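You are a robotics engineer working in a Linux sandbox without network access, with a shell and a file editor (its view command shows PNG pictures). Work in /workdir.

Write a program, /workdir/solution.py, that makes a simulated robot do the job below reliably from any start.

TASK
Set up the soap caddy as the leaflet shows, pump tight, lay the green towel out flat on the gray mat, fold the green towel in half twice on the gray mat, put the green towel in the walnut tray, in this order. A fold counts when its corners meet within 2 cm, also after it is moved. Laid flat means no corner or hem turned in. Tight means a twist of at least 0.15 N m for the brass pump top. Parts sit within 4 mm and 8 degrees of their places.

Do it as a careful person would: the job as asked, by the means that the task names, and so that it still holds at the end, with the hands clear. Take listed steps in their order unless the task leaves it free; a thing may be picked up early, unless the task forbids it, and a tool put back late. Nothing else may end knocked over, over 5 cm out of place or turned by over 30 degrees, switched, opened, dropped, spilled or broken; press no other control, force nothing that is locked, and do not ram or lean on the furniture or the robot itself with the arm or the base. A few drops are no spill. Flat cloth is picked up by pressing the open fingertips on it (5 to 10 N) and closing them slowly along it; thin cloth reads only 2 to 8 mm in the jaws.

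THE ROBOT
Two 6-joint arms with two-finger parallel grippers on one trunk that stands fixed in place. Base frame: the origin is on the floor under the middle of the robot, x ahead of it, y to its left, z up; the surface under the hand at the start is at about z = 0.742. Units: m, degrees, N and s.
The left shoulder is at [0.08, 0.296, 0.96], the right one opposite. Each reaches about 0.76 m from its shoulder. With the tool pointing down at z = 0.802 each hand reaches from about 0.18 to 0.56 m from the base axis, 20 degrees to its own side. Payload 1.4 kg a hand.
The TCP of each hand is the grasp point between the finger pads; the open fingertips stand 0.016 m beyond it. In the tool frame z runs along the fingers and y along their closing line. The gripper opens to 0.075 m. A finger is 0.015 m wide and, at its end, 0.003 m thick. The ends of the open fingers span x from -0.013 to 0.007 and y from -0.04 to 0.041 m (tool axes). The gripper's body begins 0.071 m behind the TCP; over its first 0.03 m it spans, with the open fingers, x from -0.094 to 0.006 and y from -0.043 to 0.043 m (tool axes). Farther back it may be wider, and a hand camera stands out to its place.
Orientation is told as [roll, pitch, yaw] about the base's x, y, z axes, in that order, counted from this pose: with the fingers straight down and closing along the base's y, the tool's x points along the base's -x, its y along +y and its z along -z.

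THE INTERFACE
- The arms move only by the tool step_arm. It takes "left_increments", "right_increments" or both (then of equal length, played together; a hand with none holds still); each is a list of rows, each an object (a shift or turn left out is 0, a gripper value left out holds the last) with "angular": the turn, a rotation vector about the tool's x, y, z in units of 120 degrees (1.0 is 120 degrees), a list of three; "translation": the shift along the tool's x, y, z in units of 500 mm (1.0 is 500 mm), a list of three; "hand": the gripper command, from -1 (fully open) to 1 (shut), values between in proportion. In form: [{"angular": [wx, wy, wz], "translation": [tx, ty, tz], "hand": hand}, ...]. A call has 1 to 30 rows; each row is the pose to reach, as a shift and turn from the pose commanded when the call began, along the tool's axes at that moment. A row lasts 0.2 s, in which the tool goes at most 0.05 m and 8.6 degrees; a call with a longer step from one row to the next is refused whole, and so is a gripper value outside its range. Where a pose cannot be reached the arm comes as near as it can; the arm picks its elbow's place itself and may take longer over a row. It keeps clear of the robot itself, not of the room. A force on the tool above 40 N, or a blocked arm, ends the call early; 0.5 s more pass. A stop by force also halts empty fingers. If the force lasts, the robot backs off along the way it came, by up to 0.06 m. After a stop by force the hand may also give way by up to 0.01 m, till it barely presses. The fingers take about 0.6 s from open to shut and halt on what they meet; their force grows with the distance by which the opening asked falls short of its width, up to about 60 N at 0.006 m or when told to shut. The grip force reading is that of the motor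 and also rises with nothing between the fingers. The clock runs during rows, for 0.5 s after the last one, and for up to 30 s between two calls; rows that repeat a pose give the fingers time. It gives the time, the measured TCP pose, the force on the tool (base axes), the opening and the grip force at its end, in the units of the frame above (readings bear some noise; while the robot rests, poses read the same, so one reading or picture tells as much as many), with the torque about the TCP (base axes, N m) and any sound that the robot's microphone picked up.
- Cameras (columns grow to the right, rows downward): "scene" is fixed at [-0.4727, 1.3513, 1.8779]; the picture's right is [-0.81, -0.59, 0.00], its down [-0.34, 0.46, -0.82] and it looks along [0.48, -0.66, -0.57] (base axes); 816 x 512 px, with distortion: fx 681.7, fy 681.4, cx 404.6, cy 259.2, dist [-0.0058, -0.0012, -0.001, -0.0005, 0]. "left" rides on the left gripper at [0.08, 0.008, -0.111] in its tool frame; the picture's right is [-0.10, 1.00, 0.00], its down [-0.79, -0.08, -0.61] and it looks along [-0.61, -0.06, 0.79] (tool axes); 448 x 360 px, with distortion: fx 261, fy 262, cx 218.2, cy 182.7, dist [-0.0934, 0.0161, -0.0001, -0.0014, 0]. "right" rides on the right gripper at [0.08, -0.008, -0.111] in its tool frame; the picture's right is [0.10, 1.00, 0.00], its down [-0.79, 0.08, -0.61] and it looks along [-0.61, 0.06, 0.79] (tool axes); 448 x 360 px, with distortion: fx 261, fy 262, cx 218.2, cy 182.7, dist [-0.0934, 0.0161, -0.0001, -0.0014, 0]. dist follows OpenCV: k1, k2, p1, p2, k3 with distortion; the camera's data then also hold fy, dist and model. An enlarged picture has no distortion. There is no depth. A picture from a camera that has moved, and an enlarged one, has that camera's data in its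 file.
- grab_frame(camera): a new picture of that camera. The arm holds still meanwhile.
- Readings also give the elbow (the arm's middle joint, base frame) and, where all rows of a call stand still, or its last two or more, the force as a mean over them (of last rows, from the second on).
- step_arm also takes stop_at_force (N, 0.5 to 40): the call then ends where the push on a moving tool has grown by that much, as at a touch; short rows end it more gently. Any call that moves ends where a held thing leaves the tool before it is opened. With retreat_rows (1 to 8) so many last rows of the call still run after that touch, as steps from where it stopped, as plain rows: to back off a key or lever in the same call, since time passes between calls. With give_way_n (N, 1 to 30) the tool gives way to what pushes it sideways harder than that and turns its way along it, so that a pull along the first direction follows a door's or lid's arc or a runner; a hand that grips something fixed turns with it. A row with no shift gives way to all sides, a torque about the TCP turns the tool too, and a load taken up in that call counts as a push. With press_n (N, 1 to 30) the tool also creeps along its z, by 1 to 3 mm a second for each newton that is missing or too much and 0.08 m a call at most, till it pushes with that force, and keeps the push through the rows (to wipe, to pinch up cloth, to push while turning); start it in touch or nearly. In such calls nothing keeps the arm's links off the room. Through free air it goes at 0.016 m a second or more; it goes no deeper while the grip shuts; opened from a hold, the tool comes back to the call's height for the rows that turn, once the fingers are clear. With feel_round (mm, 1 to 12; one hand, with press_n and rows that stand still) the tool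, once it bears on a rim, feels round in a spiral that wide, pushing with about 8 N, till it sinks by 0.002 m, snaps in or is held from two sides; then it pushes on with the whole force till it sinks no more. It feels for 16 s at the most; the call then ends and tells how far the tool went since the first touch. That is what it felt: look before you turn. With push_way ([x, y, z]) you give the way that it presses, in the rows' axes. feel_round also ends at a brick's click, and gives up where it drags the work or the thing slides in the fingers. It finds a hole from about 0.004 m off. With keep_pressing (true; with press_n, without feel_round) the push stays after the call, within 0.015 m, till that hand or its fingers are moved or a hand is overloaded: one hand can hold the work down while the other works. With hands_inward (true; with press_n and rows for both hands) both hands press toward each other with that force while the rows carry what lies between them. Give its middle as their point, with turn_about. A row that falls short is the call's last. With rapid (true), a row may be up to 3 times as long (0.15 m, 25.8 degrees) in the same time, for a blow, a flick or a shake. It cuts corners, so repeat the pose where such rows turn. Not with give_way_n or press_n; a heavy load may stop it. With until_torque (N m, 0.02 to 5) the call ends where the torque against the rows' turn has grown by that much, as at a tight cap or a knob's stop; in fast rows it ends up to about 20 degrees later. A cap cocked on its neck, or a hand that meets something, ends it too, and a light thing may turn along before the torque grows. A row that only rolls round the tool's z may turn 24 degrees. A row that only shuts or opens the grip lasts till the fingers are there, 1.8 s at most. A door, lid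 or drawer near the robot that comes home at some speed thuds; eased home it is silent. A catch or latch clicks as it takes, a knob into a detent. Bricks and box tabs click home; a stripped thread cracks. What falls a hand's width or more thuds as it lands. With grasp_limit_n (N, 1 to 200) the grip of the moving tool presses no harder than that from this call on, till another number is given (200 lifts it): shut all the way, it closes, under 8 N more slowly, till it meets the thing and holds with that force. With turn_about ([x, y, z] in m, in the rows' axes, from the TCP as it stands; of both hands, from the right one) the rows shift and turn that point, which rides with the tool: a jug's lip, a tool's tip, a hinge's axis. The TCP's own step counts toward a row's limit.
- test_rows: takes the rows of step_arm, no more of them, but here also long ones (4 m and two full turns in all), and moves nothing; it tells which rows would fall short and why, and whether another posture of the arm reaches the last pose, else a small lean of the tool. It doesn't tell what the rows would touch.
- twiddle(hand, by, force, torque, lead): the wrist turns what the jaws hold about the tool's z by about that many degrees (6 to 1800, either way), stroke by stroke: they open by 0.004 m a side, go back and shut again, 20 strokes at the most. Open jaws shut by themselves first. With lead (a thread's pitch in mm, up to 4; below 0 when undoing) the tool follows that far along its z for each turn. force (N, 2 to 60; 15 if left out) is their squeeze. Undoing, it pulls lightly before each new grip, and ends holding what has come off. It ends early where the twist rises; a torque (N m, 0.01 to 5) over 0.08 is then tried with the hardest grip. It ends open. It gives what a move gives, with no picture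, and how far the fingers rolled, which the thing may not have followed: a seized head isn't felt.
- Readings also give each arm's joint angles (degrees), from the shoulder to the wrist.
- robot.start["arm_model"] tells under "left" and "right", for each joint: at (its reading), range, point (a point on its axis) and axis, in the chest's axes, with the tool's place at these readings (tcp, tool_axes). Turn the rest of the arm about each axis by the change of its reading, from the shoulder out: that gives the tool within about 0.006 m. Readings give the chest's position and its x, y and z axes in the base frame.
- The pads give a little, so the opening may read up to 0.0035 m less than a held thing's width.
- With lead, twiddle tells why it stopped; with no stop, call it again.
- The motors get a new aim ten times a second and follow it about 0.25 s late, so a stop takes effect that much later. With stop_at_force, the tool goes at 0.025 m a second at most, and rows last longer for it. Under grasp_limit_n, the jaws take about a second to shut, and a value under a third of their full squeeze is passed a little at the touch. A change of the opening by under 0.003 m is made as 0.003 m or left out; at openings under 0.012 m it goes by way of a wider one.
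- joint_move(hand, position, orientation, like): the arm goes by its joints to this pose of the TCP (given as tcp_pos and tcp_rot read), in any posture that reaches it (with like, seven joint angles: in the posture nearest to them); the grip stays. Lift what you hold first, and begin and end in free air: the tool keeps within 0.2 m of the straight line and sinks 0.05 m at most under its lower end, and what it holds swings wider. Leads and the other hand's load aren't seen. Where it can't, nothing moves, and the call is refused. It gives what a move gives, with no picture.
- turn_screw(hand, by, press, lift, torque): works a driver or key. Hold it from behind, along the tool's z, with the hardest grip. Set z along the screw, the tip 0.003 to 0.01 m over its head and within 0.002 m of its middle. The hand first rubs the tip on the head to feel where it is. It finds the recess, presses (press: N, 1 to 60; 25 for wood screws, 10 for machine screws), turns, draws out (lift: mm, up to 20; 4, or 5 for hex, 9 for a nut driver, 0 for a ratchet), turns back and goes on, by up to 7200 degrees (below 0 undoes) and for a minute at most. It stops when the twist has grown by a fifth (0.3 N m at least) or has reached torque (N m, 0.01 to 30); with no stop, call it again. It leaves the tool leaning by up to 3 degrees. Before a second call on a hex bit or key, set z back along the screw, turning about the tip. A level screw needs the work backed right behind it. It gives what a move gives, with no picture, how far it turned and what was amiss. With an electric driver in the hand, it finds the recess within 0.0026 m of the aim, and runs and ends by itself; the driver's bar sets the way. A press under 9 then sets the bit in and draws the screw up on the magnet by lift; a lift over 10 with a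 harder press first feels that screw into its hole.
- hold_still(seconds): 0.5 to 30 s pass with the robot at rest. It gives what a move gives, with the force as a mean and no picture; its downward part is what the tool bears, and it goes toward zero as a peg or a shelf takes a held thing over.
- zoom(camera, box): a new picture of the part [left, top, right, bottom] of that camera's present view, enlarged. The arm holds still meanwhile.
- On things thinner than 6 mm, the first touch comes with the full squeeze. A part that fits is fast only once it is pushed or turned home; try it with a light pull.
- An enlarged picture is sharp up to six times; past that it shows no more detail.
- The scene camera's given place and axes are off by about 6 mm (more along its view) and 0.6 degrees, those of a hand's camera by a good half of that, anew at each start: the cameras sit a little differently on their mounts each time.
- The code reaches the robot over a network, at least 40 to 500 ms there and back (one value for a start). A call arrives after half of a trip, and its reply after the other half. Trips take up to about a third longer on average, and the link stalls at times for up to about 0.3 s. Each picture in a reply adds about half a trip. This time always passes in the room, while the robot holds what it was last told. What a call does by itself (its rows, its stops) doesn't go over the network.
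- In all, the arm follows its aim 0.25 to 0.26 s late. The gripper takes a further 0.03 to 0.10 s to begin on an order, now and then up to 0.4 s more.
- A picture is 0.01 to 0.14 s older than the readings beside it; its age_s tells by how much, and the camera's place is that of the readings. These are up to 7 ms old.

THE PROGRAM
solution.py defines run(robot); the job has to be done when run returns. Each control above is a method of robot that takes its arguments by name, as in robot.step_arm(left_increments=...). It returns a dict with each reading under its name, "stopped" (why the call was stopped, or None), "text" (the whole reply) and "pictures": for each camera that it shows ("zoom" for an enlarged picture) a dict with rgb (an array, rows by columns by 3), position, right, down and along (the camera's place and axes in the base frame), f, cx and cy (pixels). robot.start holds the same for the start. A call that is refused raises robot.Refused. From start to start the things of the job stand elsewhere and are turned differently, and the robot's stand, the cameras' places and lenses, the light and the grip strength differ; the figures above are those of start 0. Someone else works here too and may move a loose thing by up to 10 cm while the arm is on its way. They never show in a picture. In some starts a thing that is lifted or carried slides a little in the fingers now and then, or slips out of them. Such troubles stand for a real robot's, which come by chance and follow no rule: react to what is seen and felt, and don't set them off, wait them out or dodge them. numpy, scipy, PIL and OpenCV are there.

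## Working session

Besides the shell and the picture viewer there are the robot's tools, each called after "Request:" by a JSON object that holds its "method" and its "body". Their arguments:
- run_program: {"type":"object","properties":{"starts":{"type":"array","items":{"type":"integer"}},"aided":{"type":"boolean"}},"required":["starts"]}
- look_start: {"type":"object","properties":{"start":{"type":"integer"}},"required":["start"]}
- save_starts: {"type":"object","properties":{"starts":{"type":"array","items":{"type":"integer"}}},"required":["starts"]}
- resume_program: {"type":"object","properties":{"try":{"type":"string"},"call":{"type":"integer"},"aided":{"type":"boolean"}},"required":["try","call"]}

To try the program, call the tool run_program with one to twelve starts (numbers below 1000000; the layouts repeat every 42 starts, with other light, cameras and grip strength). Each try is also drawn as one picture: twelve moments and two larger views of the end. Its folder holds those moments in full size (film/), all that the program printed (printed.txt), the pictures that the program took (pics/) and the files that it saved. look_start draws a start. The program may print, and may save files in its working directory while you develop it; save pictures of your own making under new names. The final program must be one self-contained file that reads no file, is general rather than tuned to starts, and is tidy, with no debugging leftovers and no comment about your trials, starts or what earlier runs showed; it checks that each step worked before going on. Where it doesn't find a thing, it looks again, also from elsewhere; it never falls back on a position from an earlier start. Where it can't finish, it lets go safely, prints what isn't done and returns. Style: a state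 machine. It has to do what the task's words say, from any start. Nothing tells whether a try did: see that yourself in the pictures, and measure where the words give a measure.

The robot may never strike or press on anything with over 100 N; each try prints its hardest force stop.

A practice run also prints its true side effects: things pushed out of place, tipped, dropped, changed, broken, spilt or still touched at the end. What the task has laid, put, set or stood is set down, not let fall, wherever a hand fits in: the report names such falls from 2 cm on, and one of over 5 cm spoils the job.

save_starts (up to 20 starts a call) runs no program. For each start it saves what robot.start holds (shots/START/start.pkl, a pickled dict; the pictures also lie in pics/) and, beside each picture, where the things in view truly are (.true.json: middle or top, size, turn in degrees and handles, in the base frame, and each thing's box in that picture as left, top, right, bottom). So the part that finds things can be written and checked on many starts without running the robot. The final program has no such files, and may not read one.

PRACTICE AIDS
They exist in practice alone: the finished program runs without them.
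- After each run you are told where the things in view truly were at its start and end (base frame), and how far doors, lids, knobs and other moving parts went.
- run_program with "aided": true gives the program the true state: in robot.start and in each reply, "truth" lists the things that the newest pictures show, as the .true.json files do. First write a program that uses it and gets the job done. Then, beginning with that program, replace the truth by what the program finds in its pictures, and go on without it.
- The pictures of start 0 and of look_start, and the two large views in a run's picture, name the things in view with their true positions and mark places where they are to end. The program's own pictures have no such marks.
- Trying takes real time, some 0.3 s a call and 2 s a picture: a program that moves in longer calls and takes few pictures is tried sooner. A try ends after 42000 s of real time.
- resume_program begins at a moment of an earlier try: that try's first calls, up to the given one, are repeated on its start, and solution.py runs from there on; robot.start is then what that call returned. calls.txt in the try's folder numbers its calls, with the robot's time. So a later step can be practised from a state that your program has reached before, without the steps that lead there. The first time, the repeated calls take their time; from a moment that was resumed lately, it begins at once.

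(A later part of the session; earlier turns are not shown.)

```bash
cd /workdir/dev; wc -l src/*
```

```text
   230 src/10_geometry.py
   246 src/20_things.py
   476 src/30_vision.py
   310 src/40_motion.py
   224 src/50_scout.py
   373 src/60_parts.py
   288 src/70_cloth.py
   259 src/80_towel.py
   173 src/90_job.py
  2579 total
```

```bash
cd /workdir/dev; cat src/10_geometry.py src/2*.py
```

```text
"""Sets up the soap caddy, then spreads the towel, folds it twice and lays it in the tray.

The job is a state machine (class Job, at the end). Above it stand its means: the arms'
kinematics, models of the things, edge fitting in the hand cameras' pictures (which also
calibrates the arms), motion with collision checks, and the handling of parts and of cloth.
Lengths are in m, angles in radians; poses are 4 x 4 matrices in the base frame.
"""
import copy
import itertools
from collections import Counter
from types import SimpleNamespace

import cv2
import numpy as np
from scipy.sparse.csgraph import dijkstra
from scipy.spatial.distance import cdist
from scipy.spatial.transform import Rotation

DEG = np.pi / 180
TABLE = 0.740
MAT_TOP = 0.742
OPEN = 0.075
FINGERTIP = 0.016
UP = np.array([0.0, 0.0, 1.0])


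class Setback(Exception):
    """A step did not work out and may be tried again."""


# ---------------------------------------------------------------- poses

def turn(axis, angle):
    """Turn about the x, y or z axis; an array of angles gives an array of poses."""
    i, j = {'x': (1, 2), 'y': (2, 0), 'z': (0, 1)}[axis]
    out = np.zeros(np.shape(angle) + (4, 4)) + np.eye(4)
    out[..., i, i] = out[..., j, j] = np.cos(angle)
    out[..., j, i] = np.sin(angle)
    out[..., i, j] = -np.sin(angle)
    return out


def shift(offset):
    out = np.zeros(np.shape(offset)[:-1] + (4, 4)) + np.eye(4)
    out[..., :3, 3] = offset
    return out


def spin(vector):
    out = np.eye(4)
    out[:3, :3] = Rotation.from_rotvec(vector).as_matrix()
    return out


def raised(pose, height):
    return shift(np.multiply.outer(height, UP)) @ pose


def inverse(pose):
    return np.linalg.inv(pose)


def apply(pose, points):
    """Points (n x 3) carried by one pose or by each of an array of poses."""
    points = np.asarray(points, float)
    if points.ndim == 1:
        return pose[..., :3, :3] @ points + pose[..., :3, 3]
    return points @ np.swapaxes(pose[..., :3, :3], -1, -2) + pose[..., None, :3, 3]


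def norm(vectors):
    return np.linalg.norm(vectors, axis=-1)


def unit(vectors):
    return vectors / np.maximum(norm(vectors), 1e-12)[..., None]


def bearing(vector):
    return np.arctan2(vector[..., 1], vector[..., 0])


def heading(angle):
    return np.stack([np.cos(angle), np.sin(angle), np.zeros(np.shape(angle))], -1)


def wrap(angle, period=2 * np.pi):
    return (angle + period / 2) % period - period / 2


def between(first, second):
    """Shift and rotation vector, in base axes, from one pose to another."""
    return second[:3, 3] - first[:3, 3], Rotation.from_matrix(second[:3, :3] @ first[:3, :3].T).as_rotvec()


def nudged(pose, offset, vector):
    """The pose shifted, and turned about its own origin, in base axes."""
    return shift(pose[:3, 3] + offset) @ spin(vector) @ shift(-pose[:3, 3]) @ pose


def line(first, second, step=0.015, twist=6 * DEG):
    """Evenly spaced poses after the first one up to the second."""
    offset, vector = between(first, second)
    count = max(1, int(np.ceil(max(norm(offset) / step, norm(vector) / twist))))
    return np.array([nudged(first, offset * k / count, vector * k / count) for k in range(1, count + 1)])


def hand_pose(position, yaw=0.0, tilt=0.0, lean=0.0):
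    """Fingers down, camera facing yaw; tilt swings the fingers that way, lean swings them sideways."""
    return shift(position) @ turn('z', yaw) @ turn('y', np.pi - np.asarray(tilt)) @ turn('x', lean)


def grid(*axes):
    """All combinations of the given values, as one flat array for each axis."""
    return [axis.ravel() for axis in np.meshgrid(*axes, indexing='ij')]


# ---------------------------------------------------------------- kinematics

ARM_BASE = {'left': np.array([0.06, 0.3, 0.96]), 'right': np.array([0.06, -0.3, 0.96])}
LINKS = [('z', (0, 0, 0)), ('y', (0.02, 0, 0)), ('y', (0, 0, 0.264)), ('y', (-0.06, 0, 0.245)),
         ('x', (0, 0, 0.074)), ('z', (0, 0, 0))]
WRIST_TO_TCP = np.array([0.044, 0.0, 0.1663])
JOINT_LOW = np.array([-140, -60, 32, -87, -87, -117]) * DEG
JOINT_HIGH = np.array([140, 115, 150, 87, 87, 117]) * DEG
JOINT_RESERVE = np.array([5, 2, 12, 1.5, 1.5, 1.5]) * DEG
LINK_MASSES = [(1, 1.4, (0, 0, 0.13)), (2, 1.0, (-0.03, 0, 0.12)), (3, 0.5, (0, 0, 0.04)),
               (4, 0.4, (0, 0, 0)), (5, 0.7, (0.005, 0, 0.07))]


def link_frames(side, joints):
    frame, frames = shift(ARM_BASE[side]), []
    for k, (axis, offset) in enumerate(LINKS):
        frame = frame @ shift(offset) @ turn(axis, joints[..., k])
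        frames.append(frame)
    return frames


def forward(side, joints):
    return link_frames(side, joints)[-1] @ shift(WRIST_TO_TCP)


def joint_axes(frames):
    """A point on each joint's axis, and its direction."""
    points = np.stack([frame[..., :3, 3] for frame in frames], -2)
    axes = np.stack([frame[..., :3, 'xyz'.index(link[0])] for frame, link in zip(frames, LINKS)], -2)
    return points, axes


def backward(side, pose):
    """Joint angles for a pose or an array of poses; out of reach, the elbow is past its limit."""
    wrist = apply(pose, -WRIST_TO_TCP) - ARM_BASE[side]
    swing = bearing(wrist)
    rest = turn('z', -swing) @ pose
    pitch = np.arctan2(rest[..., 0, 2], rest[..., 2, 2]) % (2 * np.pi)
    out = norm(wrist[..., :2]) - 0.02 - 0.074 * np.sin(pitch)
    high = wrist[..., 2] - 0.074 * np.cos(pitch)
    upper, lower = 0.264, np.hypot(0.06, 0.245)
    bend = np.arccos(np.clip((out ** 2 + high ** 2 - upper ** 2 - lower ** 2) / (2 * upper * lower), -1, 1))
    shoulder = np.arctan2(out, high) - np.arctan2(lower * np.sin(bend), upper + lower * np.cos(bend))
    elbow = bend + np.arctan2(0.06, 0.245)
    return np.stack([swing, shoulder, elbow, pitch - shoulder - elbow,
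                     -np.arcsin(np.clip(rest[..., 1, 2], -1, 1)),
                     np.arctan2(rest[..., 1, 0], rest[..., 1, 1])], -1)


def leeway(joints, reserve=0.0):
    """How far the joints are from their nearest limit."""
    return (np.minimum(joints - JOINT_LOW, JOINT_HIGH - joints) + reserve).min(-1)


def gravity_load(side, joints):
    """Torque of the arm's own weight on joints 2 to 5, in units of its usual size."""
    frames = link_frames(side, joints)
    points, axes = joint_axes(frames)
    torque = np.zeros(np.shape(joints))
    for link, mass, centre in LINK_MASSES:
        lever = apply(frames[link], centre)[..., None, :] - points
        torque[..., :link + 1] += (np.cross(lever, -9.81 * mass * UP) * axes).sum(-1)[..., :link + 1]
    return torque[..., 1:5] / [6, 3, 0.5, 0.3]


class Rig:
    """How an arm and its camera truly stand, as against the motors' readings.

    The values are 6 joint offsets, 4 sags under load, 3 backlashes, 6 errors of the camera's mount
    and 8 of length (the base's place, the two long links, the tool's place).
    """
    SPREAD = np.array([0.01] * 3 + [0.05] * 3 + [0.006] * 4 + [0.002] * 3 + [0.003] * 3 + [0.006] * 3
                      + [0.015] * 3 + [0.002] * 2 + [0.004] * 3)

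    def __init__(self, side, stated_mount):
        self.side = side
        self.stated_mount = stated_mount
        self.values = np.zeros(len(self.SPREAD))

    def basis(self, joints, play):
        out = np.zeros(np.shape(joints) + (13,))
        out[..., range(6), range(6)] = 1
        out[..., range(1, 5), range(6, 10)] = gravity_load(self.side, joints)
        out[..., (0, 4, 5), range(10, 13)] = (play + 0 * joints)[..., (0, 4, 5)]
        return out

    def error(self, joints, play=0.0):
        """True joint angles less the read ones; play tells which way each joint last went."""
        return self.basis(joints, play) @ self.values[:13]

    @staticmethod
    def stretch(frames):
        """The directions in which the errors of length move the tool."""
        hand = frames[5][..., :3, :3]
        return np.concatenate([np.eye(3) + 0 * hand, frames[1][..., :3, 2:3], frames[2][..., :3, 2:3], hand], -1)

    def tool(self, frames):
        return shift(self.stretch(frames) @ self.values[19:]) @ frames[-1] @ shift(WRIST_TO_TCP)

    def firmness(self):
        """Inverse covariance of the values: each is small, and so is their effect on the TCP's usual place."""
        place = ARM_BASE[self.side] + [0.33, 0, -0.12]
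        joints = backward(self.side, hand_pose(place))
        frames = link_frames(self.side, joints)
        pivots, axes = joint_axes(frames)
        effect = np.hstack([np.cross(axes, place - pivots).T @ self.basis(joints, 0), np.zeros((3, 6)),
                            self.stretch(frames)])
        return np.diag(self.SPREAD ** -2) + effect.T @ effect / 0.004 ** 2

    def mount(self):
        return self.stated_mount @ shift(self.values[13:16]) @ spin(self.values[16:19])


# ---------------------------------------------------------------- shapes

def ball(radius):
    lattice = np.array([p for p in itertools.product((-1, 0, 1), repeat=3) if any(p)], float)
    return unit(lattice) * radius


def block(size, rounding, foot=0.0):
    """Corner points of a box with rounded edges that stands on the height foot."""
    half = np.array(size) / 2 - rounding
    corners = np.array(list(itertools.product((-1, 1), repeat=3)))
    points = [corner * half + p for corner in corners for p in ball(rounding) if (p * corner >= 0).all()]
    return np.array(points) + [0, 0, foot + size[2] / 2]


def drum(radius, foot, top, bevel=0.0005):
    around = heading(np.arange(32) * np.pi / 16)
    levels = [(radius - bevel, foot), (radius, foot + bevel), (radius, top - bevel), (radius - bevel, top)]
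    return np.vstack([around * r + UP * z for r, z in levels])


def rod(start, end, radius):
    return np.vstack([ball(radius) + start, ball(radius) + end])


def round_rim(centre, diameter, count=28):
    """Points and outward directions along the edge of a round hollow."""
    outward = heading(np.arange(count) * 2 * np.pi / count)
    return np.hstack([centre + outward * diameter / 2, outward])


def square_rim(centre, size, count=10):
    along = np.linspace(-0.85, 0.85, count)[:, None]
    half = np.array([size[0], size[1], 0]) / 2
    sides = [(heading(a), heading(a + np.pi / 2)) for a in np.arange(4) * np.pi / 2]
    return np.vstack([np.hstack([centre + (out + along * side) * half, out + 0 * along]) for out, side in sides])


class Solid:
    """A box, or an upright cylinder, for collision and line-of-sight checks."""

    def __init__(self, pose, size, is_round=False):
        self.pose, self.half, self.is_round = pose, np.array(size) / 2, is_round

    def placed(self, pose):
        return Solid(pose @ self.pose, self.half * 2, self.is_round)

    def bounds(self):
        extent = np.abs(self.pose[:3, :3]) @ self.half
        return self.pose[:3, 3] - extent, self.pose[:3, 3] + extent

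    def skin(self):
        """A few points all over its surface."""
        points = np.stack(grid(*[(-1.0, 0.0, 1.0)] * 3), -1)
        if self.is_round:
            points[:, :2] = unit(points[:, :2])
        return apply(self.pose, points * self.half)

    def distance(self, points):
        local = apply(inverse(self.pose), points)
        if self.is_round:
            beyond = np.stack([norm(local[..., :2]), np.abs(local[..., 2])], -1) - self.half[1:]
        else:
            beyond = np.abs(local) - self.half
        return norm(np.maximum(beyond, 0)) + np.minimum(beyond.max(-1), 0)

    def hides(self, eye, points, margin=0.001):
        back = inverse(self.pose)
        start = apply(back, eye)
        way = apply(back, points) - start + 1e-12
        first, second = (-self.half - margin - start) / way, (self.half + margin - start) / way
        enter, leave = np.minimum(first, second).max(-1), np.maximum(first, second).min(-1)
        return (enter < leave) & (leave > 0) & (enter < 1 - 0.004 / norm(way))


class Balls:
    """A cluster of balls as an obstacle."""

    def __init__(self, centres, radii):
        self.centres, self.radii = centres, radii

    def bounds(self):
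        return self.centres.min(0) - self.radii.max(), self.centres.max(0) + self.radii.max()

    def distance(self, points):
        return (cdist(points.reshape(-1, 3), self.centres) - self.radii).min(-1).reshape(points.shape[:-1])


def gap(centres, radii, obstacles, enough=0.032):
    """Least distance, up to enough, from each set of balls (... x n x 3) to the obstacles."""
    least = np.full(centres.shape[:-1], enough)
    radii = np.broadcast_to(radii, least.shape)
    least, radii, points = least.ravel(), radii.ravel(), centres.reshape(-1, 3)
    low, high = points.T - radii - enough, points.T + radii + enough
    for obstacle in obstacles:
        first, last = obstacle.bounds()
        near = np.nonzero((low[2] < last[2]) & (high[2] > first[2]))[0]
        for k in (0, 1):
            near = near[(low[k, near] < last[k]) & (high[k, near] > first[k])]
        if len(near):
            least[near] = np.minimum(least[near], obstacle.distance(points[near]) - radii[near])
    return least.reshape(centres.shape[:-1]).min(-1)


def box_solid(size, foot=0.0, x=0.0):
    return Solid(shift([x, 0, foot + size[2] / 2]), size)


def walls(size, thickness):
    spans = [size[:2], size[1::-1]] * 2
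    return [box_solid((thickness, length, size[2]), x=(apart - thickness) / 2).placed(turn('z', k * np.pi / 2))
            for k, (apart, length) in enumerate(spans)]


def drum_solid(radius, foot, top):
    return Solid(shift([0, 0, (foot + top) / 2]), (2 * radius, 2 * radius, top - foot), True)


class Thing:
    """A rigid thing: convex pieces and rims for the cameras, solids for the hands, and its pose.

    The colour is told against the table's wood (log red/green, log green/blue, log brightness),
    as lower and upper bounds. A part that is seated has a base, with which it moves.
    """

    def __init__(self, name, colour, pieces, solids, rims=()):
        self.name, self.colour, self.pieces, self.own_solids = name, np.array(colour), pieces, solids
        self.rims = np.vstack(rims) if len(rims) else np.zeros((0, 6))
        self.points = np.vstack(pieces)
        self.middle = (self.points.min(0) + self.points.max(0)) / 2
        self.pose = None
        self.base, self.pose_on_base = None, None

    def centre(self):
        return apply(self.pose, self.middle)

    def foot(self):
        return apply(self.pose, self.points)[:, 2].min()

    def solids(self, pose=None):
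        pose = self.pose if pose is None else pose
        return [] if pose is None else [solid.placed(pose) for solid in self.own_solids]

    def resting(self, attitude, floor=TABLE):
        """The pose in which it lies on the floor in that attitude, its middle over the origin."""
        middle = apply(attitude, self.middle)
        return shift([-middle[0], -middle[1], floor - apply(attitude, self.points)[:, 2].min()]) @ attitude


# ---------------------------------------------------------------- the things of the job

BLUE = [(-0.9, -0.9, -1.4), (-0.19, -0.31, 0.1)]
RED = [(0.3, -0.1, -1.2), (0.9, 0.45, 0.2)]
CREAM = [(-0.12, -0.02, -0.55), (-0.022, 0.14, 0.6)]
BRASS = [(0.03, 0.23, -1.3), (0.3, 1.2, 0.3)]
BEECH = [(0.05, 0.05, -0.9), (0.17, 0.25, 0.3)]
WHITE = [(-0.18, -0.34, -0.15), (-0.04, -0.15, 0.8)]
GRAY = [(-0.2, -0.38, -0.6), (-0.06, -0.18, 0.05)]
WALNUT = [(0.06, -0.25, -1.9), (0.4, 0.1, -0.55)]
GREEN = [(-0.6, -0.27, -1.6), (-0.175, 0.15, 0.3)]

MAT_SIZE = (0.31, 0.41)
TRAY_SIZE = (0.18, 0.23, 0.022)
CADDY_HEIGHT = 0.022
BOTTLE_POCKET = np.array([0.0335, 0.034, CADDY_HEIGHT])
CANDLE_POCKET = np.array([0.0335, -0.0375, CADDY_HEIGHT])
DISH_POCKET = np.array([-0.032, 0.0, CADDY_HEIGHT])
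BOTTLE_SHOULDER = 0.076
BOTTLE_HEIGHT = 0.090
THREAD_START = 0.086
THREAD_END = 0.079
THREAD_PITCH = 0.003
STAND_HEIGHT = 0.040
TUBE_LENGTH = 0.0365
LEAFLET_LEAN = 27 * DEG


def make_things():
    board = turn('y', LEAFLET_LEAN)
    things = [
        Thing('mat', GRAY, [block(MAT_SIZE + (0.002,), 0.0001)], []),
        Thing('caddy', WHITE, [block((0.136, 0.136, CADDY_HEIGHT), 0.002)],
              [box_solid((0.136, 0.136, CADDY_HEIGHT))],
              [square_rim(BOTTLE_POCKET, (0.051, 0.051)), round_rim(CANDLE_POCKET, 0.043),
               square_rim(DISH_POCKET, (0.0573, 0.0773))]),
        Thing('bottle', BLUE,
              [block((0.05, 0.05, BOTTLE_SHOULDER), 0.002), drum(0.010, BOTTLE_SHOULDER, BOTTLE_HEIGHT)],
              [box_solid((0.05, 0.05, BOTTLE_SHOULDER)), drum_solid(0.010, BOTTLE_SHOULDER, BOTTLE_HEIGHT)],
              [round_rim(UP * BOTTLE_HEIGHT, 0.012, 16)]),
        Thing('candle', RED, [drum(0.021, 0, 0.05, 0.002)], [drum_solid(0.021, 0, 0.05)]),
        Thing('dish', BLUE, [block((0.056, 0.076, 0.018), 0.002)], [box_solid((0.056, 0.076, 0.018))],
              [square_rim(UP * 0.018, (0.043, 0.063))]),
        Thing('soap', CREAM, [block((0.04, 0.06, 0.022), 0.004)], [box_solid((0.04, 0.06, 0.022))]),
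        Thing('stand', BEECH, [block((0.056, 0.056, STAND_HEIGHT), 0.002)],
              [box_solid((0.056, 0.056, STAND_HEIGHT))]),
        Thing('pump', BRASS,
              [drum(0.015, 0, 0.019), drum(0.0043, 0.019, 0.0345), drum(0.0093, 0.0345, 0.0453, 0.001),
               rod((0, 0, 0.0407), (0.03, 0, 0.0398), 0.0028), rod((0.03, 0, 0.0398), (0.032, 0, 0.0355), 0.0022),
               rod((0, 0, 0), (0, 0, 0.0026 - TUBE_LENGTH), 0.0026)],
              [drum_solid(0.015, 0, 0.019), drum_solid(0.009, 0.019, 0.045),
               box_solid((0.034, 0.006, 0.011), 0.033, 0.017), drum_solid(0.0025, -TUBE_LENGTH, 0)]),
        Thing('tray', WALNUT, [block(TRAY_SIZE, 0.004)], walls(TRAY_SIZE, 0.006)),
        Thing('leaflet', WHITE, [apply(board, block((0.004, 0.42, 0.297), 0.0005))],
              [Solid(board @ shift([0.08, 0, 0.15]), (0.166, 0.422, 0.3))]),
    ]
    return {thing.name: thing for thing in things}


# ---------------------------------------------------------------- the robot's own shape

FINGER_OUTLINE = [(0.006, -0.065), (0.006, FINGERTIP), (-0.008, FINGERTIP), (-0.049, -0.028),
                  (-0.075, -0.043), (-0.096, -0.048), (-0.096, -0.065)]


def finger_thickness(z):
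    return np.interp(z, (-0.065, -0.055, -0.035, -0.01, FINGERTIP), (0.024, 0.024, 0.015, 0.008, 0.003))


def finger_skin():
    """Points on both faces of a finger whose pad lies at y = 0."""
    corners = np.array(FINGER_OUTLINE)
    flat = [a + (b - a) * t for a, b in zip(corners, corners[1:])
            for t in np.linspace(0, 1, int(norm(b - a) / 0.007) + 1, endpoint=False)]
    flat += [(x, z) for z in (0.003, -0.009, -0.021, -0.036, -0.055) for x in np.arange(-0.005, z - 0.016, -0.013)]
    x, z = np.array(flat).T
    return np.vstack([np.stack([x, 0 * x, z], -1), np.stack([x, finger_thickness(z), z], -1)])


FINGER_SKIN = finger_skin()
HAND_BALLS = np.array(
    [(x, y, -0.08, 0.014) for x in (-0.084, -0.064, -0.044, -0.024, -0.005) for y in (-0.032, -0.011, 0.011, 0.032)]
    + [(-0.044, 0, z, 0.032) for z in (-0.11, -0.135, -0.16, -0.185)] + [(-0.08, 0, -0.105, 0.02)]
    + [(x, 0, -0.122, 0.012) for x in (0.0, 0.02, 0.04, 0.06)] + [(0.086, 0, -0.12, 0.023)])
ARM_BALLS = {1: [(0, 0, z, 0.045) for z in (0.07, 0.14, 0.2)],
             2: [(0, 0, 0, 0.055)] + [(-0.06, 0, z, 0.042) for z in (0.04, 0.09, 0.14, 0.19, 0.245)],
             3: [(0, 0, 0.035, 0.036), (-0.07, 0, 0.068, 0.046)]}
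ROBOT_BODY = [Solid(shift([0.037, 0, 0.824]), (0.256, 0.91, 0.058)), Solid(shift([0, 0, 1.3]), (0.1, 0.1, 0.9), True),
              Solid(shift([0.06, 0.3, 0.92]), (0.12, 0.12, 0.16), True),
              Solid(shift([0.06, -0.3, 0.92]), (0.12, 0.12, 0.16), True)]


def finger_points(opening):
    one = FINGER_SKIN + [0, opening / 2, 0]
    return np.vstack([one, one * [1, -1, 1]])
```

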